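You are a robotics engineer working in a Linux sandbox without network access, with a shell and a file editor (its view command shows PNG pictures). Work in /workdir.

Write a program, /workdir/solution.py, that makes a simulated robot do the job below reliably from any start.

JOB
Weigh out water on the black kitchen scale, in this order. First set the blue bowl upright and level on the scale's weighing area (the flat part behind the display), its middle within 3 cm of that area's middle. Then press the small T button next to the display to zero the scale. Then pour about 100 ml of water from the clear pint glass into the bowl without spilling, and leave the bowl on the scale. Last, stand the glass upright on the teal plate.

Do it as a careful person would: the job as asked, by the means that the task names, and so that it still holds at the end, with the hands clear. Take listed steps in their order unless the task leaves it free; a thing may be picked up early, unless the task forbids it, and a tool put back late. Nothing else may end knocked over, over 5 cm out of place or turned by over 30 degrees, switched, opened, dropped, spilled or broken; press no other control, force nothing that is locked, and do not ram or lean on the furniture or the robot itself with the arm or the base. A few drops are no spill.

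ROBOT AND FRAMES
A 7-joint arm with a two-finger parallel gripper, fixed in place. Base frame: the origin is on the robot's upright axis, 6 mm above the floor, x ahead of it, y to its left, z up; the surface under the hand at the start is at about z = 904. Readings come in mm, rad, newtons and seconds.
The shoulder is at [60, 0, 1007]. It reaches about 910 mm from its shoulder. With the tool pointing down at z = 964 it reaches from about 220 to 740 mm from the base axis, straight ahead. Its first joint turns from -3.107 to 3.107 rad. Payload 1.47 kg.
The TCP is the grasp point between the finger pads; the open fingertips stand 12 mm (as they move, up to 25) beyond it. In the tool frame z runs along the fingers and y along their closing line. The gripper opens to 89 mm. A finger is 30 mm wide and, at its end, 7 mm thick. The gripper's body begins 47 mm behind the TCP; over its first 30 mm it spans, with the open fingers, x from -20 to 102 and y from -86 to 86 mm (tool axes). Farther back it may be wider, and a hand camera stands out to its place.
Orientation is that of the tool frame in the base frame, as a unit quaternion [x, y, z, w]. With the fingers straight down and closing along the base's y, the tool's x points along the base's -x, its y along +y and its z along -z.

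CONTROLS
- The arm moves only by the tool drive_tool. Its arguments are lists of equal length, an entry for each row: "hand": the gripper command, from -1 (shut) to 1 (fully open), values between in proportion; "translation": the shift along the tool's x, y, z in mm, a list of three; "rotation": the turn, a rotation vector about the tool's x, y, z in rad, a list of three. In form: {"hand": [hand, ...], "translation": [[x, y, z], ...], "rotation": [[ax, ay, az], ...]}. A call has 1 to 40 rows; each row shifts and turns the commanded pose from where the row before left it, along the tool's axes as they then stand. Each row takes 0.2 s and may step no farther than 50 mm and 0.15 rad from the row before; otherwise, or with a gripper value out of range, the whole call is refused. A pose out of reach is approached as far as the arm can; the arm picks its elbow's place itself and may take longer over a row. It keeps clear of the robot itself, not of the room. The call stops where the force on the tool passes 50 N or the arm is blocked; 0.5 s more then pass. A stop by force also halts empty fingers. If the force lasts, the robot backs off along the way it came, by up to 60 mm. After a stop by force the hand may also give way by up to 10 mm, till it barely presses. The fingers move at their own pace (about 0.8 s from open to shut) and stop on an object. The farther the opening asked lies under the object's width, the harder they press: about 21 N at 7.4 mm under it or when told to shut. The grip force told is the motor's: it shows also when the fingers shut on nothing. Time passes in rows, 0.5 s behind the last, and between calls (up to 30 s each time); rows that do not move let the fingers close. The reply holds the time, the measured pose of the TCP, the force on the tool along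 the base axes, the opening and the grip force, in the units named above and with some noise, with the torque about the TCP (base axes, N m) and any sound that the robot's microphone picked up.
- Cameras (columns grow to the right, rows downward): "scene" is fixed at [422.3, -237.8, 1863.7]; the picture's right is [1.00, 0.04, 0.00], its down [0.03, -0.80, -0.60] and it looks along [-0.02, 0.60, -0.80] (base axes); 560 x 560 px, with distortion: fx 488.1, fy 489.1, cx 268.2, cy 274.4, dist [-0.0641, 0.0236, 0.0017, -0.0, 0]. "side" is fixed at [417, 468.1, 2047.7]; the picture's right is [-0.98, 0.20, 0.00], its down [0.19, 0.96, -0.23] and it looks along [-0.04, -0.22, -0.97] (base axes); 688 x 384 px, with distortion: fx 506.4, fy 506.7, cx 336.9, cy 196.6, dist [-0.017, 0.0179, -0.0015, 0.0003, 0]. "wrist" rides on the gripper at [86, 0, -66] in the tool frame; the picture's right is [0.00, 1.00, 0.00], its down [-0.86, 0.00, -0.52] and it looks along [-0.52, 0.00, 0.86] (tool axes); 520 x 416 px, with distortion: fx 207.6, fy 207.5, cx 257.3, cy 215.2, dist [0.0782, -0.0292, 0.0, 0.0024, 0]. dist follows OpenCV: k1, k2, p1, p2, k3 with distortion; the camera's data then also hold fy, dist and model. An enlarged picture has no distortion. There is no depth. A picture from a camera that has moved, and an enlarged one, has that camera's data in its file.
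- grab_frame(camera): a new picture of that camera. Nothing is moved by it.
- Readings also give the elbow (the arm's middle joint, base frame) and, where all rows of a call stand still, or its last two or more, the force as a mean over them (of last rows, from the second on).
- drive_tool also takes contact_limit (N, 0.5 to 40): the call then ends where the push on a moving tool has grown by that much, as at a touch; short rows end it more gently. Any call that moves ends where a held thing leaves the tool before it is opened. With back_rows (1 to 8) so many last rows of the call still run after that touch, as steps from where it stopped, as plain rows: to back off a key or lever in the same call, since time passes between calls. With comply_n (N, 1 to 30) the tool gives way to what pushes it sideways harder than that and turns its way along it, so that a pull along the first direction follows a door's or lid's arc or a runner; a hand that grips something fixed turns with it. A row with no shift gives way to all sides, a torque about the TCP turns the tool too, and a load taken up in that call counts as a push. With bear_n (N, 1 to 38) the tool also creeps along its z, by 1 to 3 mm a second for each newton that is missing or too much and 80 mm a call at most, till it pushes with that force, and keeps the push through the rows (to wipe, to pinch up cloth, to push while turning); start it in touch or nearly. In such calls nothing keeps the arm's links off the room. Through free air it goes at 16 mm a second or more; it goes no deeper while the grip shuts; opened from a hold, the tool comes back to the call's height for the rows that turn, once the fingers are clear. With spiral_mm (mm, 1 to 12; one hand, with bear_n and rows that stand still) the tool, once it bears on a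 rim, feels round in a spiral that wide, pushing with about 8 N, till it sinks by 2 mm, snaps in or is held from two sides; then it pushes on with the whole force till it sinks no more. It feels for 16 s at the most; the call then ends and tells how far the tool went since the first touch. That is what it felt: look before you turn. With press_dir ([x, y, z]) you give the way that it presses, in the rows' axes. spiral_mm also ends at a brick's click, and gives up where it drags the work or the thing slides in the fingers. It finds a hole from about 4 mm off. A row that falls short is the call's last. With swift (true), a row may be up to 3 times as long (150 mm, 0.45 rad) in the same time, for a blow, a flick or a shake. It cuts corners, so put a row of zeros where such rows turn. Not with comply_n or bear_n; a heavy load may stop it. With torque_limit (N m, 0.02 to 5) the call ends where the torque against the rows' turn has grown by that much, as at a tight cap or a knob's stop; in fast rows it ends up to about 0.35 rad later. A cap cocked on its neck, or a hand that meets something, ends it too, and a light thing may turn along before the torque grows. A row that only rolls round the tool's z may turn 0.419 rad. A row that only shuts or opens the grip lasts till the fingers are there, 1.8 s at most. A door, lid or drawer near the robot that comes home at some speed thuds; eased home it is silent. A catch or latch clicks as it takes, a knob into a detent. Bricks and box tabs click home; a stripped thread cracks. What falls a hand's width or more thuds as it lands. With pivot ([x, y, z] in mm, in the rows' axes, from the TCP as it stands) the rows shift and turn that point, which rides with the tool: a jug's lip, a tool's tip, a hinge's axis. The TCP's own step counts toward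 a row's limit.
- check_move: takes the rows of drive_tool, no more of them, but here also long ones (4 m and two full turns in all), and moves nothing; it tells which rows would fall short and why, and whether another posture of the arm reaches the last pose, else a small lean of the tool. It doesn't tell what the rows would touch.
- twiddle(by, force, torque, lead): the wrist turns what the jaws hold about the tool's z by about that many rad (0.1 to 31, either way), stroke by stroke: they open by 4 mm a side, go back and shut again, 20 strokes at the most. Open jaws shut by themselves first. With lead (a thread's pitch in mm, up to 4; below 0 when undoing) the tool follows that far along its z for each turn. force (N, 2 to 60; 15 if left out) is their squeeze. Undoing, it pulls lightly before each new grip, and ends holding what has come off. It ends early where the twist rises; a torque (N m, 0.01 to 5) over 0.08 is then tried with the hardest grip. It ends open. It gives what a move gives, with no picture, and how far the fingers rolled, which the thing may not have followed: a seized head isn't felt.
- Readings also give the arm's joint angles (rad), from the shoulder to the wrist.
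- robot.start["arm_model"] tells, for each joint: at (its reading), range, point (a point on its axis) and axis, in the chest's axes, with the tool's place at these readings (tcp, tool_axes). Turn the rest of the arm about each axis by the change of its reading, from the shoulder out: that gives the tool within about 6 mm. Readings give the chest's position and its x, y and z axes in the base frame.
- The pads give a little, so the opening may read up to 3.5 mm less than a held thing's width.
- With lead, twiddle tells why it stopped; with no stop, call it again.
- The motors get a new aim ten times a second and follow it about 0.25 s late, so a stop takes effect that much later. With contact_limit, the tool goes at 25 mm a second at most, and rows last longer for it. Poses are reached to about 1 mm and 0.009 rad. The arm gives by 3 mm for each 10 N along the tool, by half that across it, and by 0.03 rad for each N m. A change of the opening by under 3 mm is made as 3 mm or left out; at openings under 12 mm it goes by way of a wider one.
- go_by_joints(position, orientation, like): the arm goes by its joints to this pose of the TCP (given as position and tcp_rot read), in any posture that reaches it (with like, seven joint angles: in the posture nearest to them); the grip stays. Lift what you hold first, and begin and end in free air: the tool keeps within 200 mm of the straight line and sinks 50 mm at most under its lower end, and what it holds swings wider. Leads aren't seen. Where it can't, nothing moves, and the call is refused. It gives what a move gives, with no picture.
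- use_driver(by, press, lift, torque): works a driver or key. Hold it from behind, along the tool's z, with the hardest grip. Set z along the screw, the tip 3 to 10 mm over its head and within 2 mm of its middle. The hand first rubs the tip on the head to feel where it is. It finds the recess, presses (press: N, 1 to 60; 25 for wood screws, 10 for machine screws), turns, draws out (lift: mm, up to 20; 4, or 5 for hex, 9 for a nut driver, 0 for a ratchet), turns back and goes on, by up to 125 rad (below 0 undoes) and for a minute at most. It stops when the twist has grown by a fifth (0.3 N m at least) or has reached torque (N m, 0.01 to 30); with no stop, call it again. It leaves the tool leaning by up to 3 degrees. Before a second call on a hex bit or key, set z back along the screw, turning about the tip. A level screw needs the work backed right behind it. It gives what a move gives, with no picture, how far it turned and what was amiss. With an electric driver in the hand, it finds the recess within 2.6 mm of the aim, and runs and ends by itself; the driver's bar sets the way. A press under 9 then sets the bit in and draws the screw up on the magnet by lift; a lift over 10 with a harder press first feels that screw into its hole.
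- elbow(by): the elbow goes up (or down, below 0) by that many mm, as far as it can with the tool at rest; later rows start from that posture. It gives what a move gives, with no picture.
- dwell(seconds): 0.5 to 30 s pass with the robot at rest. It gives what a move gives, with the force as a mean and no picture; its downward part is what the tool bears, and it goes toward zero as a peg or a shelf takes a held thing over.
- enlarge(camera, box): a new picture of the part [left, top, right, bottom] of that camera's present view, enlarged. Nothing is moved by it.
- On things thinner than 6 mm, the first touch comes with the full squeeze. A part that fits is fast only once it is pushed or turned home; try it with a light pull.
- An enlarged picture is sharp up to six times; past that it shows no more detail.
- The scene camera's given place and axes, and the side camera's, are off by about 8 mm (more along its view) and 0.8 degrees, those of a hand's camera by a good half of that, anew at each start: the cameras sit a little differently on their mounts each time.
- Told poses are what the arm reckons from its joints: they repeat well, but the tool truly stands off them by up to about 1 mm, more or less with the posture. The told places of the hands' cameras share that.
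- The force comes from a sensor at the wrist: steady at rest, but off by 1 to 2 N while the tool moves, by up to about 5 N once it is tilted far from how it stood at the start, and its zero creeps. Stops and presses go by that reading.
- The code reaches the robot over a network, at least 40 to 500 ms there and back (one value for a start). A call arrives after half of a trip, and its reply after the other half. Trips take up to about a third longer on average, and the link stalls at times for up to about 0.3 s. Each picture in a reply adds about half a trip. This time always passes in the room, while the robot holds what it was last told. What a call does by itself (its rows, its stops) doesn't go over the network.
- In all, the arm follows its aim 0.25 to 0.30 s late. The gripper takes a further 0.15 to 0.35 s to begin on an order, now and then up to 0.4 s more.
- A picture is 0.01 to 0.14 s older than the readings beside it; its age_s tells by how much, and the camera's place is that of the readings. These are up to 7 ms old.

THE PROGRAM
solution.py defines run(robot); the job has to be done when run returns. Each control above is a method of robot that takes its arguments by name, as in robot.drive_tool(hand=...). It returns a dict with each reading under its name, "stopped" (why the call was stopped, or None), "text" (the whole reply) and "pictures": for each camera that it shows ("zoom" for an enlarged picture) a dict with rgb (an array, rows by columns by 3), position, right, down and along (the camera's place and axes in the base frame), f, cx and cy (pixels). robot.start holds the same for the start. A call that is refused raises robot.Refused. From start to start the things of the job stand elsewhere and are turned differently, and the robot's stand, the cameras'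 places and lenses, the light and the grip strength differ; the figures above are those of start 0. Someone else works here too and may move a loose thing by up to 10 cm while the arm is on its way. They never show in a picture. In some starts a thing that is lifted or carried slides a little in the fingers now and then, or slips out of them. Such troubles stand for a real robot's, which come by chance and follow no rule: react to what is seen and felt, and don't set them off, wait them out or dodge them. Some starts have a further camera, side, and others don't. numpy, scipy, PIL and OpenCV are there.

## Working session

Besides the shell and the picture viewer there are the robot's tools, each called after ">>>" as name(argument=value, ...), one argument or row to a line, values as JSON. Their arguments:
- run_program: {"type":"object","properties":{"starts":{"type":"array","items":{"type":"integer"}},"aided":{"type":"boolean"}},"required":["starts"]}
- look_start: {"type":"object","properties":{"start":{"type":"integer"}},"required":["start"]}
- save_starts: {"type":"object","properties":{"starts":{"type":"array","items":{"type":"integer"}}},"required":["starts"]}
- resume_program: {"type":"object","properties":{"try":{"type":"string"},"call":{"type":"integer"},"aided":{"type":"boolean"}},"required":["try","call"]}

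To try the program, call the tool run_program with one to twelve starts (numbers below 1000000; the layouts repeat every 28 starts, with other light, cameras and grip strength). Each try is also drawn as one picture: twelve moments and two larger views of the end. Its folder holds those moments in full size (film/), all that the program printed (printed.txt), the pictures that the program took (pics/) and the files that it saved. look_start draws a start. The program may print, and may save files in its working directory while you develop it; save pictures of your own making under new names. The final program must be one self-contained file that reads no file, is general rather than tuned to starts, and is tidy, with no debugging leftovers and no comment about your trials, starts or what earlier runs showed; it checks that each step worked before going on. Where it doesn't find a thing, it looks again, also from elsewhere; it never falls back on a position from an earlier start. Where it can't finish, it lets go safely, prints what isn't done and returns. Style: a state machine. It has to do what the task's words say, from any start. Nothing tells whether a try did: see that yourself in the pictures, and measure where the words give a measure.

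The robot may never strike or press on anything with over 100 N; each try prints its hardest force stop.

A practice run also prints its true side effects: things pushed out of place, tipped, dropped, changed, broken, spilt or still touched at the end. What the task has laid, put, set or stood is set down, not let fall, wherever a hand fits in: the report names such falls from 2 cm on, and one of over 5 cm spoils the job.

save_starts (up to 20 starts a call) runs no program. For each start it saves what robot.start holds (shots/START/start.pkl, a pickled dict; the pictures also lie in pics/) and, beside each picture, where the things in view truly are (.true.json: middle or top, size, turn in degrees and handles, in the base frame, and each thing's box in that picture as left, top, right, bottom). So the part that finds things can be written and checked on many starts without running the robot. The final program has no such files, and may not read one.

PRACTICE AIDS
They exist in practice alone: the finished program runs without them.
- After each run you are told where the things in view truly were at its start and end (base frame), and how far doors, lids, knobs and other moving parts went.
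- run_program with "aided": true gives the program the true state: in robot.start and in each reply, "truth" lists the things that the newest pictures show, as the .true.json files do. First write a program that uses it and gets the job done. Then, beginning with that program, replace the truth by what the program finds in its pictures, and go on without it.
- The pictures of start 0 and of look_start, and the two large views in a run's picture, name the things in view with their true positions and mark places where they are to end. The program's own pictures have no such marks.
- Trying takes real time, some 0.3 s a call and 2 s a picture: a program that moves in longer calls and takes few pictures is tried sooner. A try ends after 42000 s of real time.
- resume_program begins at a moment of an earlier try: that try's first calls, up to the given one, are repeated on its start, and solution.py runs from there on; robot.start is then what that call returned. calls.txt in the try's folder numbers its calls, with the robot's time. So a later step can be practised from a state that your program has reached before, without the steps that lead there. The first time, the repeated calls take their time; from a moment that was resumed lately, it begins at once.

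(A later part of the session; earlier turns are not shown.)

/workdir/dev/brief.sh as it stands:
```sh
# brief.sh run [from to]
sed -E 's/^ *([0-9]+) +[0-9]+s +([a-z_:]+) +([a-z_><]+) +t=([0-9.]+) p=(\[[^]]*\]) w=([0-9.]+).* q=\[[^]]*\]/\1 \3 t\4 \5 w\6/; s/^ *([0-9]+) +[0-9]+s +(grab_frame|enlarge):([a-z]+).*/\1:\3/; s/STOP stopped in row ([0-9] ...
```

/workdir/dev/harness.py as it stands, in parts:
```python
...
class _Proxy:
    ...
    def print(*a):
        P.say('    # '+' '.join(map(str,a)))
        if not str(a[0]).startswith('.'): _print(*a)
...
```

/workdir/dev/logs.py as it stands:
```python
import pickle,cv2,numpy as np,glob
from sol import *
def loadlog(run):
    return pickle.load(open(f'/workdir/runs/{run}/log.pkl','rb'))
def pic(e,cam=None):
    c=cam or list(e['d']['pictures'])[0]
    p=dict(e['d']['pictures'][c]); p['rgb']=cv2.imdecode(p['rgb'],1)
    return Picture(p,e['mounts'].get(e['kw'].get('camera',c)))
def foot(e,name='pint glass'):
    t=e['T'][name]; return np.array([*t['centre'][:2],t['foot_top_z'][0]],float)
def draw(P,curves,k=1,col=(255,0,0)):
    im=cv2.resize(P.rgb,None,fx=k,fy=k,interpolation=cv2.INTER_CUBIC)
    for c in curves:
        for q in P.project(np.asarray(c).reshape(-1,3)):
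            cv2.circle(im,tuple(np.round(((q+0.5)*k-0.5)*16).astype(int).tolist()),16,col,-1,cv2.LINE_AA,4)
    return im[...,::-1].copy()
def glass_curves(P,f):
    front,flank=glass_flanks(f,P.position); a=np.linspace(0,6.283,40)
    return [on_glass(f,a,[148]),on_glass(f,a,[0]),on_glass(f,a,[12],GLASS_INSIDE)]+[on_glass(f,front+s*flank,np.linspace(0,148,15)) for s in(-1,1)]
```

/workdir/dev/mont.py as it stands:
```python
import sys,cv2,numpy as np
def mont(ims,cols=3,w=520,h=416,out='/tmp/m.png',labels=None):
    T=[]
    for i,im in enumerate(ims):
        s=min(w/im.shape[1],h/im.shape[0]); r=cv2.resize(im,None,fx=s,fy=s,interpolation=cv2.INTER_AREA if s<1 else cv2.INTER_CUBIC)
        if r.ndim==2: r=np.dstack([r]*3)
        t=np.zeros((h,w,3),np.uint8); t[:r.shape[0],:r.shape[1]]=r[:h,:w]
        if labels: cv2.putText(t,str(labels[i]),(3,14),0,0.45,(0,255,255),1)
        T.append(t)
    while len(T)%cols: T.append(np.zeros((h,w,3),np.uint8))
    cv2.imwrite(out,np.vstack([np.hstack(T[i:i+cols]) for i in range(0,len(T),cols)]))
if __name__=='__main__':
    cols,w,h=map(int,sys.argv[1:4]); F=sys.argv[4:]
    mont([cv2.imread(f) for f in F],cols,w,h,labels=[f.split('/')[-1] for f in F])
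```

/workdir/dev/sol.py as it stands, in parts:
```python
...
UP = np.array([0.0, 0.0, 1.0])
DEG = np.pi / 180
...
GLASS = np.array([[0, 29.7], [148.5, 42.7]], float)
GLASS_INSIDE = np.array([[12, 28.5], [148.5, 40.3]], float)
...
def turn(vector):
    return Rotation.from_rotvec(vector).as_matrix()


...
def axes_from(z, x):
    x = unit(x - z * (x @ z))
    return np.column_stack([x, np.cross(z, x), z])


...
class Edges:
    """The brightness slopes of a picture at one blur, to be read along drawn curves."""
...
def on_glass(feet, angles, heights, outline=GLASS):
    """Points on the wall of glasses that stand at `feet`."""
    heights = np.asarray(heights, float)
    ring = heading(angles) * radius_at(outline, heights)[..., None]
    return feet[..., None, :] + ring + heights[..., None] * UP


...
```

>>> run_program(
  starts=[20,21,22,23,24,26,27,28],
  aided=true,
)

```text
start 20: the program ran to its end; ended at 189 s after 128 calls; force stops 0; side effects: none; picture: runs/013_start20/film.png
truly, at the start (base frame, mm): prep bowl middle [151.0, 675.0, 950.0], turned -178.0 degrees; kitchen scale pan top [335.0, 545.0, 932.0], turned -48.0 degrees; kitchen scale tare button middle [295.0, 435.0, 933.0], slid to -0.0 (shut 0.0, open 2.0); pint glass middle [526.0, 233.0, 988.0], turned 72.0 degrees; side plate middle [664.0, 517.0, 924.0], turned -36.0 degrees
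truly, at the end (base frame, mm): prep bowl middle [339.0, 545.0, 968.0], turned 160.0 degrees; kitchen scale pan top [335.0, 546.0, 932.0], turned -48.0 degrees; kitchen scale tare button middle [295.0, 435.0, 933.0], slid to -0.0 (shut 0.0, open 2.0); pint glass middle [662.0, 516.0, 994.0], turned 75.0 degrees; side plate middle [664.0, 517.0, 924.0], turned -36.0 degrees; kitchen scale middle [322.0, 534.0, 923.0], turned -48.0 degrees
truly, parts that move: kitchen scale tare button slides from 0 (shut) to 2 (open) mm: -0 at the start, -0 to 0.9 on the way, -0 at the end; soap dispenser pump slides from 0 (shut) to 13 (open) mm: -0 at the start, -0 to -0 on the way, -0 at the end
variant A=1
water 214.7
The scale shows 91 g.
The scale shows 106 g.
real 925 s

start 21: the program ran to its end; ended at 205 s after 135 calls; force stops 0; side effects: none; picture: runs/013_start21/film.png
truly, at the start (base frame, mm): prep bowl middle [138.0, 534.0, 948.0], turned -69.0 degrees; kitchen scale pan top [318.0, 427.0, 930.0], turned -46.0 degrees; kitchen scale tare button middle [281.0, 315.0, 931.0], slid to -0.0 (shut 0.0, open 2.0); pint glass middle [596.0, 100.0, 987.0], turned 158.0 degrees; side plate middle [709.0, 271.0, 922.0], turned -87.0 degrees; kitchen scale middle [305.0, 414.0, 921.0], turned -46.0 degrees
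truly, at the end (base frame, mm): prep bowl middle [320.0, 426.0, 966.0], turned -95.0 degrees; kitchen scale pan top [318.0, 427.0, 930.0], turned -46.0 degrees; kitchen scale tare button middle [281.0, 315.0, 931.0], slid to -0.0 (shut 0.0, open 2.0); pint glass middle [712.0, 277.0, 993.0], turned 170.0 degrees; side plate middle [709.0, 271.0, 922.0], turned -87.0 degrees; kitchen scale middle [305.0, 414.0, 921.0], turned -46.0 degrees
truly, parts that move: kitchen scale tare button slides from 0 (shut) to 2 (open) mm: -0 at the start, -0 to 1.3 on the way, -0 at the end
variant A=1
water 216.2
The scale shows 85 g.
The scale shows 102 g.
real 968 s

start 22: the program ran to its end; ended at 166 s after 114 calls; force stops 0; side effects: none; picture: runs/013_start22/film.png
truly, at the start (base frame, mm): prep bowl middle [117.0, 527.0, 940.0], turned -44.0 degrees; kitchen scale pan top [353.0, 421.0, 922.0], turned -43.0 degrees; kitchen scale tare button middle [323.0, 308.0, 924.0], slid to -0.0 (shut 0.0, open 2.0); pint glass middle [538.0, 76.0, 979.0], turned -146.0 degrees; side plate middle [528.0, 601.0, 914.0], turned 35.0 degrees; kitchen scale middle [341.0, 408.0, 913.0], turned -43.0 degrees
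truly, at the end (base frame, mm): prep bowl middle [352.0, 423.0, 958.0], turned -71.0 degrees; kitchen scale pan top [353.0, 421.0, 922.0], turned -43.0 degrees; kitchen scale tare button middle [323.0, 308.0, 924.0], slid to -0.0 (shut 0.0, open 2.0); pint glass middle [528.0, 599.0, 985.0], turned -104.0 degrees; side plate middle [528.0, 601.0, 914.0], turned 35.0 degrees; kitchen scale middle [341.0, 408.0, 913.0], turned -43.0 degrees
truly, parts that move: kitchen scale tare button slides from 0 (shut) to 2 (open) mm: -0 at the start, -0 to 0.9 on the way, -0 at the end
variant A=1
water 214.7
The scale shows 92 g.
real 763 s

start 23: the program ran to its end; ended at 153 s after 114 calls; force stops 0; side effects: none; picture: runs/013_start23/film.png
truly, at the start (base frame, mm): prep bowl middle [88.0, 632.0, 943.0], turned 135.0 degrees; kitchen scale pan top [314.0, 520.0, 926.0], turned -44.0 degrees; kitchen scale tare button middle [282.0, 407.0, 927.0], slid to -0.0 (shut 0.0, open 2.0); pint glass middle [326.0, 190.0, 982.0], turned -52.0 degrees; side plate middle [772.0, 379.0, 917.0], turned -132.0 degrees
truly, at the end (base frame, mm): prep bowl middle [310.0, 522.0, 961.0], turned 117.0 degrees; kitchen scale pan top [314.0, 520.0, 926.0], turned -44.0 degrees; kitchen scale tare button middle [282.0, 407.0, 927.0], slid to -0.0 (shut 0.0, open 2.0); pint glass middle [774.0, 382.0, 988.0], turned -76.0 degrees; side plate middle [772.0, 379.0, 917.0], turned -132.0 degrees
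truly, parts that move: kitchen scale tare button slides from 0 (shut) to 2 (open) mm: -0 at the start, -0 to 2 on the way, -0 at the end
variant LIP_SHORT=25
water 216.6
The scale shows 96 g.
real 732 s

start 24: the program ran to its end; ended at 218 s after 128 calls; force stops 0; side effects: none; picture: runs/013_start24/film.png
truly, at the start (base frame, mm): prep bowl middle [502.0, 362.0, 936.0], turned 72.0 degrees; kitchen scale pan top [635.0, 166.0, 918.0], turned -87.0 degrees; kitchen scale tare button middle [533.0, 106.0, 920.0], slid to -0.0 (shut 0.0, open 2.0); pint glass middle [568.0, -207.0, 975.0], turned -72.0 degrees; side plate middle [836.0, -171.0, 910.0], turned -114.0 degrees
truly, at the end (base frame, mm): prep bowl middle [636.0, 164.0, 954.0], turned 48.0 degrees; kitchen scale pan top [635.0, 166.0, 918.0], turned -87.0 degrees; kitchen scale tare button middle [533.0, 106.0, 920.0], slid to -0.0 (shut 0.0, open 2.0); pint glass middle [834.0, -171.0, 981.0], turned -73.0 degrees; side plate middle [836.0, -171.0, 910.0], turned -114.0 degrees; kitchen scale middle [617.0, 165.0, 909.0], turned -87.0 degrees
truly, parts that move: kitchen scale tare button slides from 0 (shut) to 2 (open) mm: -0 at the start, -0 to 1.2 on the way, -0 at the end
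variant POUR_RATE=12*DEG
water 216.2
The scale shows 89 g.
The scale shows 108 g.
real 917 s

start 26: the program ran to its end; ended at 243 s after 154 calls; force stops 0; side effects: none; picture: runs/013_start26/film.png
truly, at the start (base frame, mm): prep bowl middle [581.0, -179.0, 954.0], turned -130.0 degrees; kitchen scale pan top [431.0, -383.0, 936.0], turned -138.0 degrees; kitchen scale tare button middle [321.0, -342.0, 937.0], slid to -0.0 (shut 0.0, open 2.0); pint glass middle [192.0, -444.0, 992.0], turned 77.0 degrees; side plate middle [538.0, -714.0, 928.0], turned 47.0 degrees
truly, at the end (base frame, mm): prep bowl middle [430.0, -386.0, 972.0], turned -130.0 degrees; kitchen scale pan top [431.0, -383.0, 936.0], turned -138.0 degrees; kitchen scale tare button middle [321.0, -342.0, 937.0], slid to -0.0 (shut 0.0, open 2.0); pint glass middle [540.0, -712.0, 998.0], turned 90.0 degrees; side plate middle [538.0, -714.0, 928.0], turned 47.0 degrees; kitchen scale middle [419.0, -369.0, 927.0], turned -138.0 degrees
truly, parts that move: kitchen scale tare button slides from 0 (shut) to 2 (open) mm: -0 at the start, -0 to 1.2 on the way, -0 at the end; soap dispenser pump slides from 0 (shut) to 13 (open) mm: -0 at the start, -0 to -0 on the way, -0 at the end
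variant POUR_RATE=5*DEG
water 215.1
Trouble: the glass has slid too far in the fingers.
The scale shows 94 g.
real 1573 s

start 27: the program ran to its end; ended at 173 s after 129 calls; force stops 0; side effects: none; picture: runs/013_start27/film.png
truly, at the start (base frame, mm): prep bowl middle [586.0, -194.0, 952.0], turned -76.0 degrees; kitchen scale pan top [467.0, -394.0, 934.0], turned -137.0 degrees; kitchen scale tare button middle [356.0, -355.0, 935.0], slid to -0.0 (shut 0.0, open 2.0); pint glass middle [80.0, -585.0, 991.0], turned -169.0 degrees; side plate middle [591.0, -638.0, 926.0], turned 172.0 degrees
truly, at the end (base frame, mm): prep bowl middle [469.0, -392.0, 970.0], turned -98.0 degrees; kitchen scale pan top [467.0, -394.0, 934.0], turned -137.0 degrees; kitchen scale tare button middle [356.0, -355.0, 935.0], slid to -0.0 (shut 0.0, open 2.0); pint glass middle [590.0, -636.0, 997.0], turned -141.0 degrees; side plate middle [591.0, -638.0, 926.0], turned 172.0 degrees; kitchen scale middle [455.0, -380.0, 925.0], turned -137.0 degrees
truly, parts that move: kitchen scale tare button slides from 0 (shut) to 2 (open) mm: -0 at the start, -0 to 1.6 on the way, -0 at the end
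variant LIP_SHORT=25;POUR_RATE=12*DEG
water 215.1
The scale shows 91 g.
The scale shows 108 g.
real 860 s

start 28: the program ran to its end; ended at 197 s after 128 calls; force stops 0; side effects: none; picture: runs/013_start28/film.png
truly, at the start (base frame, mm): prep bowl middle [20.0, 742.0, 948.0], turned -59.0 degrees; kitchen scale pan top [196.0, 645.0, 930.0], turned -45.0 degrees; kitchen scale tare button middle [161.0, 533.0, 931.0], slid to -0.0 (shut 0.0, open 2.0); pint glass middle [225.0, 446.0, 986.0], turned 154.0 degrees; side plate middle [571.0, 515.0, 922.0], turned -120.0 degrees
truly, at the end (base frame, mm): prep bowl middle [199.0, 644.0, 966.0], turned -95.0 degrees; kitchen scale pan top [196.0, 645.0, 930.0], turned -45.0 degrees; kitchen scale tare button middle [161.0, 533.0, 931.0], slid to -0.0 (shut 0.0, open 2.0); pint glass middle [570.0, 521.0, 992.0], turned 121.0 degrees; side plate middle [571.0, 515.0, 922.0], turned -120.0 degrees
truly, parts that move: kitchen scale tare button slides from 0 (shut) to 2 (open) mm: -0 at the start, -0 to 1.1 on the way, -0 at the end; peninsula second drawer slides from 0 (shut) to 410 (open) mm: 0 at the start, 0 to 0 on the way, 0 at the end
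variant POUR_LAG=0.8*DEG
water 214.7
The scale shows 66 g.
The scale shows 107 g.
real 946 s
```

```bash
cd /workdir; ls runs/013_start20 runs/013_start20/film; sh dev/brief.sh 013_start26 74 135; sh dev/brief.sh 013_start21 82 122
```

```text
runs/013_start20:
calls.txt
film
film.png
log.pkl
log.txt
pics
printed.txt
solution.py

runs/013_start20/film:
00_0s.png
01_13s.png
02_23s.png
03_40s.png
04_59s.png
05_73s.png
06_93s.png
07_106s.png
08_124s.png
09_147s.png
10_164s.png
11_189s.png

74 pick_glass t115.3 [90, -395, 990] w88.8 75:wrist 76:wrist  # water 215.1 77:wrist  # .spot glass True [-4.5 2. 1.8]
78 pick_glass>close_in t119.0 [110, -408, 990] w88.8 79:wrist  # .spot glass True [-3. 1.5 1.8]
80 pick_glass>close_in t121.9 [134, -419, 990] w88.8 81:wrist  # .spot glass True [-2.5 1. 1.8]
82 pick_glass>close_in t126.2 [190, -443, 990] w88.8
83 pick_glass>take_up t128.5 [190, -443, 990] w73.6
84 pick_glass>take_up t131.9 [190, -443, 1113] w79.6 [glass [190, -443, 1065] tilt 3] 85:wrist  # .grip True 52.5  # Trouble: the glass has slid too far in the fingers. 86:wrist  # .grip True 53.6
87 recover>put_back>carry t134.6 [190, -442, 1167] w79.6 [glass [190, -442, 1119] tilt 3]
88 recover>put_back>carry t136.2 [189, -443, 1167] w79.6 89:wrist  # .grip True 51.6
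90 recover>put_back>carry t138.6 [190, -444, 1082] w80.3 [glass [191, -445, 1030] tilt 4] 91:wrist  # .grip True 56.6
92 recover>put_back>set_down t143.5 [190, -444, 1046] w80.3 TOUCH [glass [191, -445, 994] tilt 4]
93 recover>put_back>set_down>let_go t145.3 [190, -444, 1046] w88.8 [glass [197, -448, 993] tilt 1]
94 recover>put_back>set_down>let_go>back_off t147.9 [98, -404, 1046] w88.8
95 recover>rise t150.6 [97, -405, 1170] w88.8
96 check_bowl>locate>look_closely>face>travel_over t152.7 [101, -298, 1169] w88.8 [glass [195, -446, 993] tilt 1] 97:wrist  # .spot glass True [-1. 5.5 1.8]
98 check_bowl>locate>look_closely>face>travel_over t155.6 [342, -312, 1170] w88.8 [glass [195, -446, 993] tilt 1] 99:wrist  # .spot scale True [-1.6 0.8 1.8] 100:wrist 101:wrist 102:wrist 103:wrist  # .reading 0 104:wrist  # .spot bowl True [-1.1 2. 1.8]
105 pick_glass>locate>look_closely>face>travel_over t161.2 [424, -612, 1180] w88.8 [glass [195, -448, 993] tilt 1] 106:wrist  # .spot plate True [-1.7 2.6 1.8]
107 pick_glass>locate>look_closely>face>travel_over t164.7 [104, -298, 1170] w88.8 108:wrist  # .spot glass True [0.5 2. 1.8]
109 pick_glass>travel_over t167.3 [94, -400, 1170] w88.8 [glass [197, -446, 993] tilt 1]
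110 pick_glass t168.6 [94, -400, 1170] w88.8 [glass [195, -446, 993] tilt 1] 111:wrist  # .spot glass True [-3. 1. 1.8]
112 pick_glass t171.1 [94, -401, 1104] w88.8 113:wrist  # .spot glass True [-2. 0.5 1.8]
114 pick_glass t173.4 [94, -401, 1050] w88.8 115:wrist  # .spot glass True [-4. 4.5 1.8]
116 pick_glass t176.0 [94, -401, 990] w88.8 117:wrist  # .spot glass True [-5.5 0.5 1.8]
118 pick_glass>close_in t178.7 [113, -412, 990] w88.8 [glass [194, -447, 993] tilt 1] 119:wrist  # .spot glass True [-7. 1.5 1.8]
120 pick_glass>close_in t181.5 [135, -421, 989] w88.8 [glass [196, -448, 993] tilt 1] 121:wrist  # .spot glass True [-3. -1. 1.8]
122 pick_glass>close_in t185.9 [192, -446, 991] w88.8 [glass [196, -448, 993] tilt 1]
123 pick_glass>take_up t188.2 [191, -446, 991] w74.8
124 pick_glass>take_up t191.6 [191, -447, 1114] w74.8 [glass [195, -449, 1116] tilt 1] 125:wrist  # .grip True 2.7
126 pour>carry t195.8 [417, -332, 1115] w74.8 [glass [421, -331, 1117] tilt 0] 127:wrist  # .spot bowl False False 128:scene  # .spot bowl True [-1.9 1.9 1.8] 129:wrist  # .grip True 2.2
130 pour t200.2 [407, -296, 1083] w74.4 [glass [411, -297, 1084] tilt 39]
131 pour t207.8 [406, -296, 1083] w74.4
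132 pour t210.5 [417, -332, 1115] w74.4 [glass [421, -331, 1117] tilt 0] 133:wrist  # .grip True 2.5
134 weigh>carry t214.8 [162, -463, 1117] w73.6 [glass [165, -464, 1118] tilt 0] 135:wrist

82 pick_glass>take_up t123.1 [598, 101, 983] w74.4 [glass [598, 100, 987] tilt 0]
83 pick_glass>take_up t126.6 [600, 100, 1106] w77.3 [glass [598, 98, 1088] tilt 1] 84:wrist  # .grip True 23.1
85 pour>carry t132.5 [272, 402, 1129] w76.1 [glass [274, 398, 1111] tilt 1] 86:wrist  # .spot bowl False False 87:scene  # .spot bowl False False 88:side  # .spot bowl True [ 1.7 -0.9 0.8] 89:wrist  # .grip True 23.0
90 pour t137.4 [251, 387, 1082] w74.9 [glass [243, 378, 1067] tilt 38]
91 pour t144.2 [251, 388, 1083] w74.9
92 pour t147.0 [273, 400, 1128] w74.9 [glass [275, 397, 1110] tilt 1] 93:wrist  # .grip True 20.3
94 weigh>carry t151.3 [406, 163, 1126] w74.9 [glass [405, 159, 1107] tilt 1] 95:wrist 96:wrist 97:wrist 98:wrist  # .reading 85  # The scale shows 85 g. 99:wrist  # .grip True -4.6
100 pour>carry t157.5 [273, 401, 1101] w74.9 [glass [275, 397, 1083] tilt 1] 101:wrist  # .spot bowl False False 102:scene  # .spot bowl False False 103:side  # .spot bowl True [ 1.5 -0.9 0.8] 104:wrist  # .grip True 17.2 105:wrist  # .grip True 18.0
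106 pour>carry t161.8 [274, 401, 1124] w74.9 [glass [276, 397, 1106] tilt 1] 107:wrist  # .spot bowl False False 108:scene  # .spot bowl False False 109:side  # .spot bowl True [ 1.5 -1.1 0.8] 110:wrist  # .grip True 19.1
111 pour t166.7 [246, 385, 1078] w74.9 [glass [237, 375, 1065] tilt 46]
112 pour t172.3 [246, 385, 1080] w74.9 [glass [236, 375, 1067] tilt 46]
113 pour t175.2 [273, 400, 1124] w74.9 [glass [275, 397, 1105] tilt 1] 114:wrist  # .grip True 18.7
115 weigh>carry t179.5 [407, 162, 1125] w74.4 [glass [406, 160, 1108] tilt 5] 116:wrist 117:wrist 118:wrist 119:wrist  # .reading 102  # The scale shows 102 g. 120:wrist  # .grip True -1.1
121 place_glass>carry t185.9 [681, 260, 1105] w74.4 [glass [679, 258, 1088] tilt 4] 122:wrist  # .grip True -4.9
```

View /workdir/runs/013_start21/film.png

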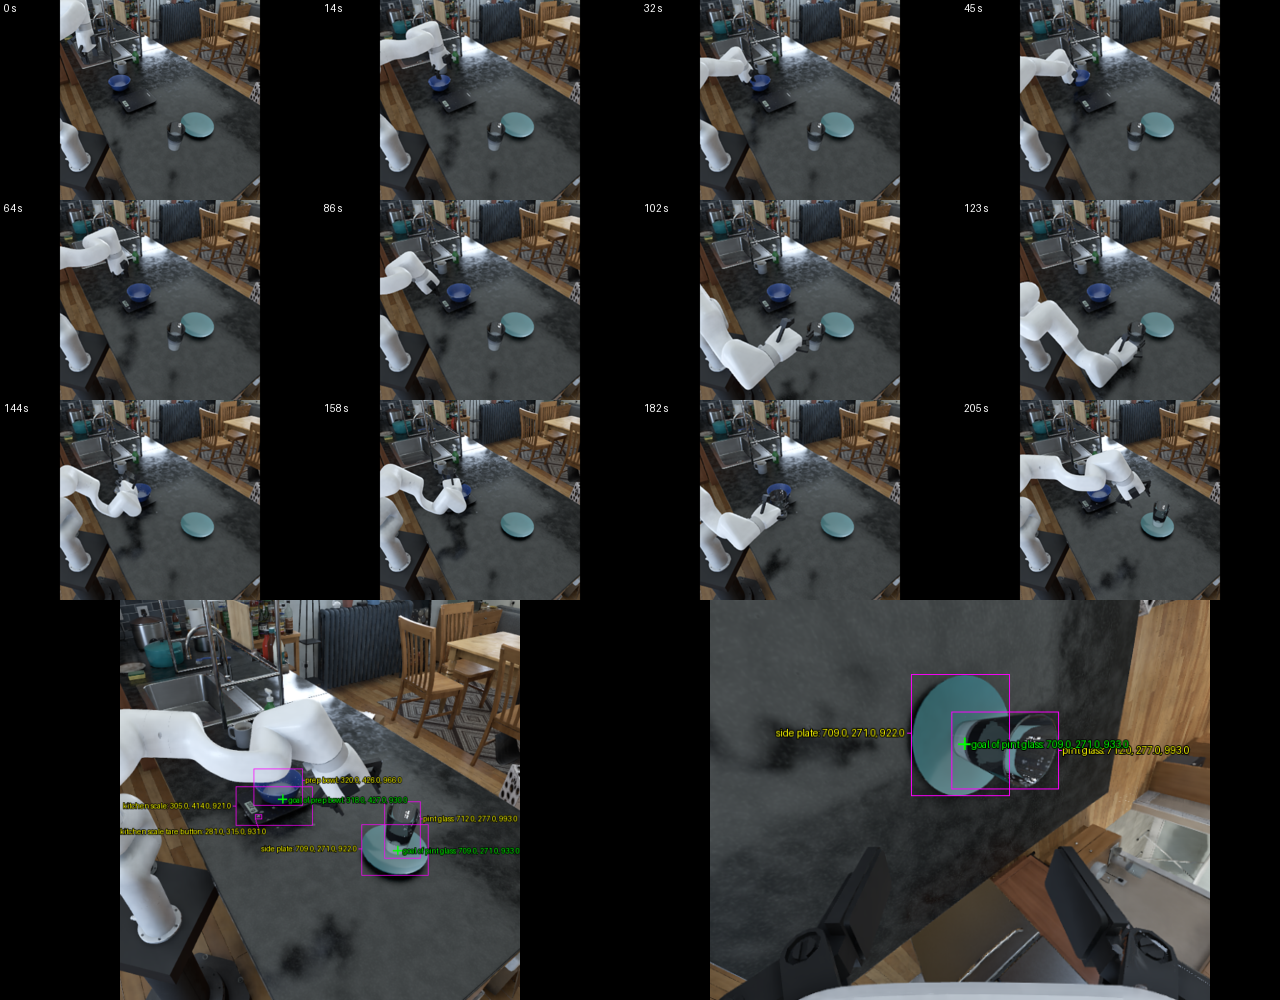

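```bash
cd /workdir/dev && sh brief.sh 013_start21 120 140; cat > t_grip.py <<'E'
from logs import *; import os,time,sys
from mont import mont
def cases():
  for run in sorted(os.listdir('/workdir/runs')):
    if run<'011' or not os.path.exists(f'/workdir/runs/{run}/log.pkl'): continue
    L=loadlog(run); pose=None
    for i,e in enumerate(L):
        if 'tcp_rot' in e['d']: pose=np.array(e['d']['position'],float),Rotation.from_quat(e['d']['tcp_rot']).as_matrix(); w=e['d']['gripper_width']
        if e['name']=='grab_frame' and e['kw']['camera']=='wrist' and 60<w<86 and 'reading' not in e['where']:
            t=e['T']['pint glass']; c=pose[1].T@(np.array(t['centre'])-pose[0])
            yield run,i,e,pose,w,c,t['tilt']
if __name__=='__main__':
    ims=[];lab=[]
    for run,i,e,pose,w,c,tilt in cases():
        if (run,i) in [('013_start21',k) for k in (84,93,99,120,122,124)]+[('013_start26',85),('013_start26',91)] or (run=='012_start14' and abs(pose[1][2,2])>0.2 and len(ims)<1):
            ims.append(pic(e).rgb[...,::-1]); lab.append(f'{run} {i} {np.round(c)} t{tilt}')
    mont(ims,3,620,496,labels=lab)
E
python3 t_grip.py
```

```text
 120:wrist  # .grip True -1.1
121 place_glass>carry t185.9 [681, 260, 1105] w74.4 [glass [679, 258, 1088] tilt 4] 122:wrist  # .grip True -4.9
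123 place_glass>carry t188.2 [709, 271, 1058] w73.9 [glass [708, 270, 1043] tilt 6] 124:side  # .spot plate True [-6.9 1.1 0.8] 125:wrist  # .grip True -5.2
126 place_glass>carry t190.9 [709, 271, 1017] w73.9 [glass [709, 270, 1002] tilt 6] 127:side  # .spot plate True [-6.5 1.2 0.8] 128:wrist  # .grip False -3.3
129 place_glass>set_down t194.1 [709, 271, 1010] w73.9 TOUCH [glass [708, 270, 995] tilt 6]
130 place_glass>set_down>let_go t196.0 [709, 271, 1010] w88.8 [glass [712, 277, 993] tilt 0]
131 place_glass>set_down>let_go>back_off t198.6 [662, 181, 1011] w88.8 132:wrist  # .spot glass True [2.9 0.1 0.8]
133 check_glass>locate>look_closely>face>travel_over>rise t201.4 [662, 182, 1163] w88.8
134 check_glass>locate>look_closely>face>travel_over t204.1 [590, 179, 1173] w88.8 135:wrist  # .spot plate True [-0.7 -0.3 0.8]
```

View /tmp/m.png

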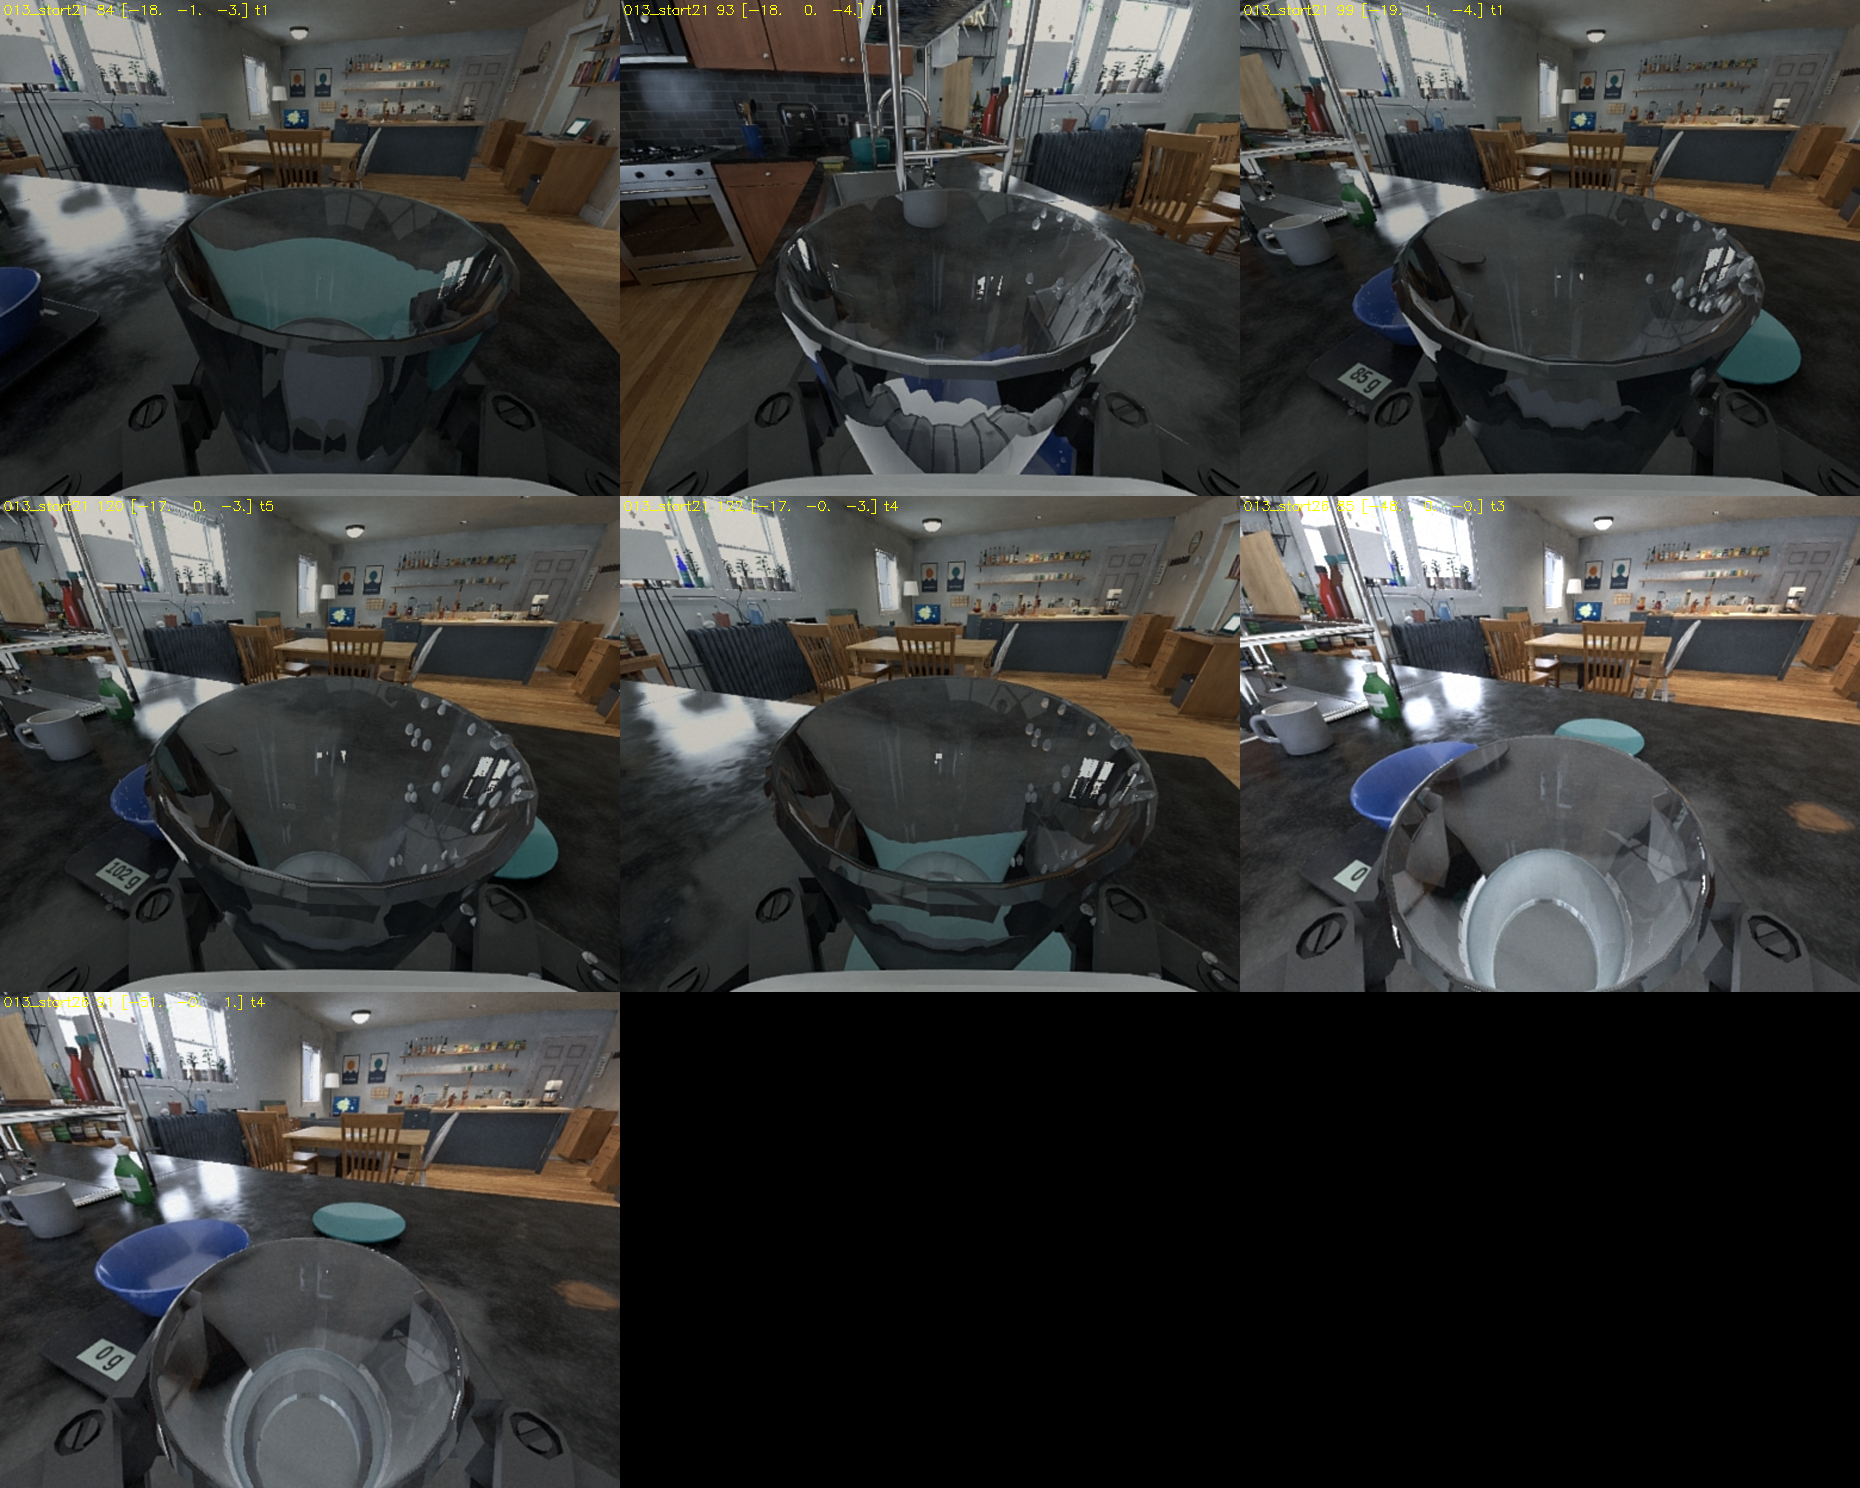

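```bash
cd /workdir/dev && cat > /tmp/g.py <<'E'
import sys; sys.path.insert(0,'/workdir/dev')
from t_grip import *
from multiprocessing import Pool
def held_glass(picture, tool, pitch):
    origin, heights = -UP*GLASS[1,0], np.linspace(100, 145, 16)
    curves = [on_glass(origin, np.full(16, side * 48 * DEG), heights) for side in (-1, 1)]
    curves += [on_glass(origin, np.linspace(*span, 16), GLASS[1:, 0], outline) for span, outline in
               (((-0.8, 0.8), GLASS), ((-0.8, 0.8), GLASS_INSIDE), ((0.9, np.pi), GLASS), ((-0.9, -np.pi), GLASS))]
    curves = np.array(curves) @ axes_from(np.eye(3)[0], -np.eye(3)[2]).T
    def scores(edges, guesses):
        axes = turn(guesses[:, 3:] * DEG * [0, 1, 0])
        points = guesses[:, None, None, :3] + np.einsum("gij,cpj->gcpi", axes, curves)
        return edges.along(tool[0] + points @ tool[1].T).mean(axis=1)
    along=np.array(list(itertools.product(np.arange(10, 92, 2), [0], np.arange(-18, 19, 2)))) @ turn([0,pitch,0]).T
    guesses=np.array([(*a,pitch/DEG+p) for a in along for p in (-10,-5,0,5,10)])
    coarse, fine = Edges(picture, 3.0), Edges(picture, 1.3)
    rough=scores(coarse,guesses)
    steps=np.array(list(itertools.product((-1,0,1),repeat=4)))*[1,1,1,1.5]
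    out=[]
    for _ in range(6):
        guess=guesses[np.argmax(rough)]
        rough[np.abs(guesses-guess).max(axis=1)<4]=-1
        for edges,size in ((coarse,1.2),(coarse,0.8),(fine,0.6),(fine,0.4),(fine,0.3)):
            local=scores(edges,guess+steps*size); guess=guess+steps[np.argmax(local)]*size
        out.append((local.max(),*guess))
    return sorted(out)[::-1]
def one(a):
    run,i,e,pose,w,c,tilt=a
    t=time.time(); o=held_glass(pic(e),pose,-np.arcsin(pose[1][2,2])); g=np.array(o[0][1:])
    cen=g[:3]-turn([0,g[3]*DEG,0])[:,0]*74.25
    other=[x[0] for x in o if abs(x[1]-g[0])>6]
    return '%s %d true %s t%d err %s pitch %.1f s %.2f other %.2f %.1fs'%(run[4:],i,np.round(c),tilt,np.round(cen-c),g[3],o[0][0],max(other,default=0),time.time()-t)
if __name__=='__main__':
    with Pool(2) as p:
        for l in p.map(one,list(cases())): print(l)
E
python3 /tmp/g.py > /tmp/g.txt; wc -l /tmp/g.txt; grep -E "start(21|26|14) " /tmp/g.txt; echo; awk '{for(i=1;i<=NF;i++) if($i=="s") print $(i+1), $0}' /tmp/g.txt | sort -n | head -15
```

```text
192 /tmp/g.txt
start14 160 true [ 4.  0. -2.] t0 err [-0.  0.  6.] pitch 0.6 s 0.43 other 0.38 0.2s
start14 162 true [ 3.  0. -2.] t0 err [0. 1. 5.] pitch 0.3 s 0.48 other 0.42 0.2s
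start14 164 true [ 3.  0. -2.] t0 err [0. 1. 4.] pitch 0.1 s 0.48 other 0.43 0.2s
start14 168 true [ 4. -0. -2.] t0 err [-0.  3.  5.] pitch 1.1 s 0.51 other 0.43 0.2s
start14 174 true [ 4.  0. -2.] t0 err [ 7.  1. -1.] pitch -5.0 s 0.48 other 0.45 0.2s
start14 175 true [ 4.  0. -2.] t0 err [-1.  1.  3.] pitch -0.2 s 0.52 other 0.40 0.2s
start14 178 true [ 4. -0. -2.] t0 err [-0.  2.  3.] pitch 0.2 s 0.50 other 0.44 0.2s
start14 180 true [ 4.  0. -2.] t0 err [-1.  2.  3.] pitch 0.0 s 0.51 other 0.41 0.2s
start21 84 true [-18.  -1.  -3.] t1 err [-1.  3.  4.] pitch -0.9 s 0.46 other 0.42 0.2s
start21 86 true [-18.  -0.  -4.] t1 err [-2.  1.  9.] pitch 1.7 s 0.42 other 0.33 0.2s
start21 89 true [-18.  -0.  -4.] t1 err [-4.  1. 11.] pitch 2.8 s 0.44 other 0.37 0.2s
start21 93 true [-18.   0.  -4.] t1 err [-0.  2.  2.] pitch -0.0 s 0.58 other 0.00 0.2s
start21 99 true [-19.   1.  -4.] t1 err [-0.  2.  2.] pitch -0.0 s 0.52 other 0.40 0.2s
start21 101 true [-18.   1.  -5.] t1 err [-1.  2.  2.] pitch -0.3 s 0.59 other 0.36 0.2s
start21 104 true [-18.   1.  -5.] t1 err [-0.  2.  2.] pitch -0.3 s 0.58 other 0.37 0.2s
start21 105 true [-18.   1.  -5.] t1 err [-1.  2.  2.] pitch -0.3 s 0.57 other 0.35 0.2s
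start21 107 true [-18.   0.  -4.] t1 err [-2.  1.  6.] pitch 1.6 s 0.43 other 0.30 0.2s
start21 110 true [-18.   0.  -4.] t1 err [-2.  1.  6.] pitch 1.8 s 0.44 other 0.30 0.2s
start21 114 true [-19.   1.  -4.] t1 err [-1.  2.  6.] pitch 1.8 s 0.49 other 0.40 0.2s
start21 120 true [-17.   0.  -3.] t5 err [-0.  2.  6.] pitch 5.8 s 0.41 other 0.41 0.2s
start21 122 true [-17.  -0.  -3.] t4 err [-1.  3.  3.] pitch 4.2 s 0.47 other 0.43 0.2s
start21 125 true [-16.   0.  -2.] t6 err [23. -3.  6.] pitch -3.6 s 0.43 other 0.36 0.2s
start21 128 true [-15.   0.  -1.] t6 err [ 5.  2. 12.] pitch 13.1 s 0.34 other 0.34 0.2s
start26 85 true [-48.   0.  -0.] t3 err [-2.  0.  1.] pitch 4.5 s 0.45 other 0.36 0.2s
start26 86 true [-48.   0.  -0.] t3 err [-2.  0.  1.] pitch 4.1 s 0.46 other 0.36 0.2s
start26 89 true [-48.  -0.  -0.] t3 err [-2. -0.  2.] pitch 4.7 s 0.47 other 0.31 0.2s
start26 91 true [-51.  -0.   1.] t4 err [-1. -0. -3.] pitch 3.0 s 0.46 other 0.36 0.2s
start26 125 true [2. 0. 6.] t1 err [-1. -0. -1.] pitch -0.1 s 0.46 other 0.32 0.2s
start26 127 true [2. 0. 3.] t0 err [-9. -1.  1.] pitch -8.9 s 0.45 other 0.43 0.2s
start26 129 true [2. 0. 3.] t0 err [-9. -1.  1.] pitch -8.6 s 0.45 other 0.42 0.2s
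start26 133 true [2. 0. 4.] t0 err [-7. -2. -7.] pitch -8.9 s 0.44 other 0.40 0.2s
start26 139 true [ 1. -0.  3.] t0 err [0. 1. 0.] pitch 0.1 s 0.40 other 0.33 0.2s
start26 141 true [ 2. -1.  3.] t1 err [-0.  0. -2.] pitch 0.1 s 0.45 other 0.38 0.2s
start26 144 true [ 1. -0.  3.] t1 err [-0.  1. -1.] pitch 0.2 s 0.44 other 0.33 0.2s
start26 147 true [ 0. -1.  3.] t1 err [ 0.  2. -0.] pitch 0.3 s 0.46 other 0.34 0.2s

0.32 start23 101 true [ 5.  0. -4.] t6 err [-70.   2.  29.] pitch 9.5 s 0.32 other 0.28 0.2s
0.33 start23 104 true [ 5.  0. -4.] t6 err [-69.   2.  27.] pitch 7.9 s 0.33 other 0.32 0.2s
0.34 start21 128 true [-15.   0.  -1.] t6 err [ 5.  2. 12.] pitch 13.1 s 0.34 other 0.34 0.2s
0.34 start23 107 true [ 5.  0. -4.] t6 err [-71.  -1.  14.] pitch 5.6 s 0.34 other 0.32 0.2s
0.35 start22 104 true [ 3.  0. -1.] t0 err [ 4. -1.  7.] pitch -6.6 s 0.35 other 0.30 0.2s
0.36 start13 101 true [ 2. -0.  0.] t1 err [4. 1. 0.] pitch -4.3 s 0.36 other 0.33 0.2s
0.36 start28 121 true [ 1.  0. -0.] t5 err [-4.  0. 13.] pitch 9.1 s 0.36 other 0.34 0.2s
0.37 start10 86 true [ 3. -1. -0.] t0 err [ 4.  4. -8.] pitch -10.5 s 0.37 other 0.26 0.2s
0.37 start10 88 true [ 3. -1. -0.] t0 err [2. 0. 1.] pitch -10.5 s 0.37 other 0.25 0.2s
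0.37 start17 88 true [ 3.  1. -2.] t0 err [-66.   2.   9.] pitch -0.9 s 0.37 other 0.36 0.2s
0.37 start18 101 true [ 2. -1.  0.] t0 err [-1.  0.  4.] pitch 0.6 s 0.37 other 0.32 0.2s
0.37 start22 84 true [ 3.  0. -0.] t0 err [-1.  2.  3.] pitch -0.3 s 0.37 other 0.33 0.2s
0.37 start22 88 true [ 3.  0. -1.] t0 err [-0. -0.  3.] pitch -1.6 s 0.37 other 0.35 0.2s
0.37 start23 87 true [ 3.  1. -0.] t0 err [-60.  -0.   8.] pitch -1.8 s 0.37 other 0.35 0.2s
0.38 start10 92 true [ 2. -1. -1.] t0 err [-1. -1. 10.] pitch 1.3 s 0.38 other 0.00 0.2s
```

```bash
cd /workdir/dev && cat > /tmp/h.py <<'E'
import sys; sys.path.insert(0,'/workdir/dev')
from t_grip import *
C=list(cases()); pickle.dump(C,open('/tmp/cases.pkl','wb'))
ims=[];lab=[]
for run,i,e,pose,w,c,tilt in C:
    if (run[4:],i) in [('start23',87),('start23',101),('start23',107),('start21',125),('start21',128),('start17',88),('start26',127),('start10',86),('start28',121)]:
        P=pic(e); f=np.array(e['T']['pint glass']['centre'])-UP*74.25; a=np.linspace(0,6.283,60)
        ims.append(draw(P,[on_glass(f,a,[148.5])],2)); lab.append(f'{run} {i} {np.round(c)} t{tilt}')
mont(ims[-9:],3,620,496,labels=lab[-9:])
E
python3 /tmp/h.py; sh brief.sh 013_start23 80 114
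```

```text
80 pick_glass>close_in t100.6 [327, 131, 979] w88.4 81:wrist  # .spot glass True [0. 1. 0.8]
82 pick_glass>close_in t104.5 [326, 190, 978] w88.8
83 pick_glass>take_up t106.9 [326, 190, 978] w71.2
84 pick_glass>take_up t110.1 [327, 190, 1102] w71.2 [glass [327, 190, 1106] tilt 0] 85:wrist  # .grip True 2.2
86 pour>carry t114.2 [252, 483, 1103] w71.2 [glass [253, 483, 1106] tilt 0] 87:wrist  # .spot bowl False False 88:scene  # .spot bowl True [-0. 0.2 0.8] 89:wrist  # .grip True 1.8
90 pour t117.6 [221, 460, 1072] w71.2 [glass [223, 461, 1074] tilt 39]
91 pour t124.0 [222, 461, 1073] w71.2 [glass [224, 462, 1076] tilt 39]
92 pour t126.7 [253, 482, 1104] w71.2 [glass [253, 482, 1107] tilt 0] 93:wrist  # .grip True 1.9
94 weigh>carry t130.6 [414, 259, 1104] w70.8 [glass [413, 255, 1109] tilt 6] 95:wrist 96:wrist 97:scene 98:scene  # .reading 96  # The scale shows 96 g. 99:wrist  # .grip False -2.7
100 place_glass>carry t135.8 [745, 365, 1099] w70.8 [glass [744, 361, 1104] tilt 6] 101:wrist  # .grip False -2.7
102 place_glass>carry t137.7 [771, 379, 1056] w70.8 [glass [770, 375, 1060] tilt 6] 103:side  # .spot plate True [-8.4 2.9 0.8] 104:wrist  # .grip False -2.7
105 place_glass>carry t139.6 [771, 379, 1016] w70.8 [glass [770, 375, 1021] tilt 6] 106:side  # .spot plate True [-7.9 3.2 0.8] 107:wrist  # .grip True 5.8
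108 place_glass>set_down t144.0 [772, 379, 985] w70.8 TOUCH [glass [771, 375, 990] tilt 6]
109 place_glass>set_down>let_go t145.8 [772, 379, 985] w88.8 [glass [774, 382, 988] tilt 0]
110 place_glass>set_down>let_go>back_off t148.4 [735, 286, 986] w88.8 111:wrist  # .spot glass True [ 0.5 -1. 0.8]
112 check_glass>locate>look_closely>face>travel_over>rise t150.8 [734, 285, 1159] w88.8
113 check_glass>locate>look_closely>face>travel_over t153.2 [662, 277, 1169] w88.8 114:wrist  # .spot plate True [-1.3 -0.9 0.8]
```

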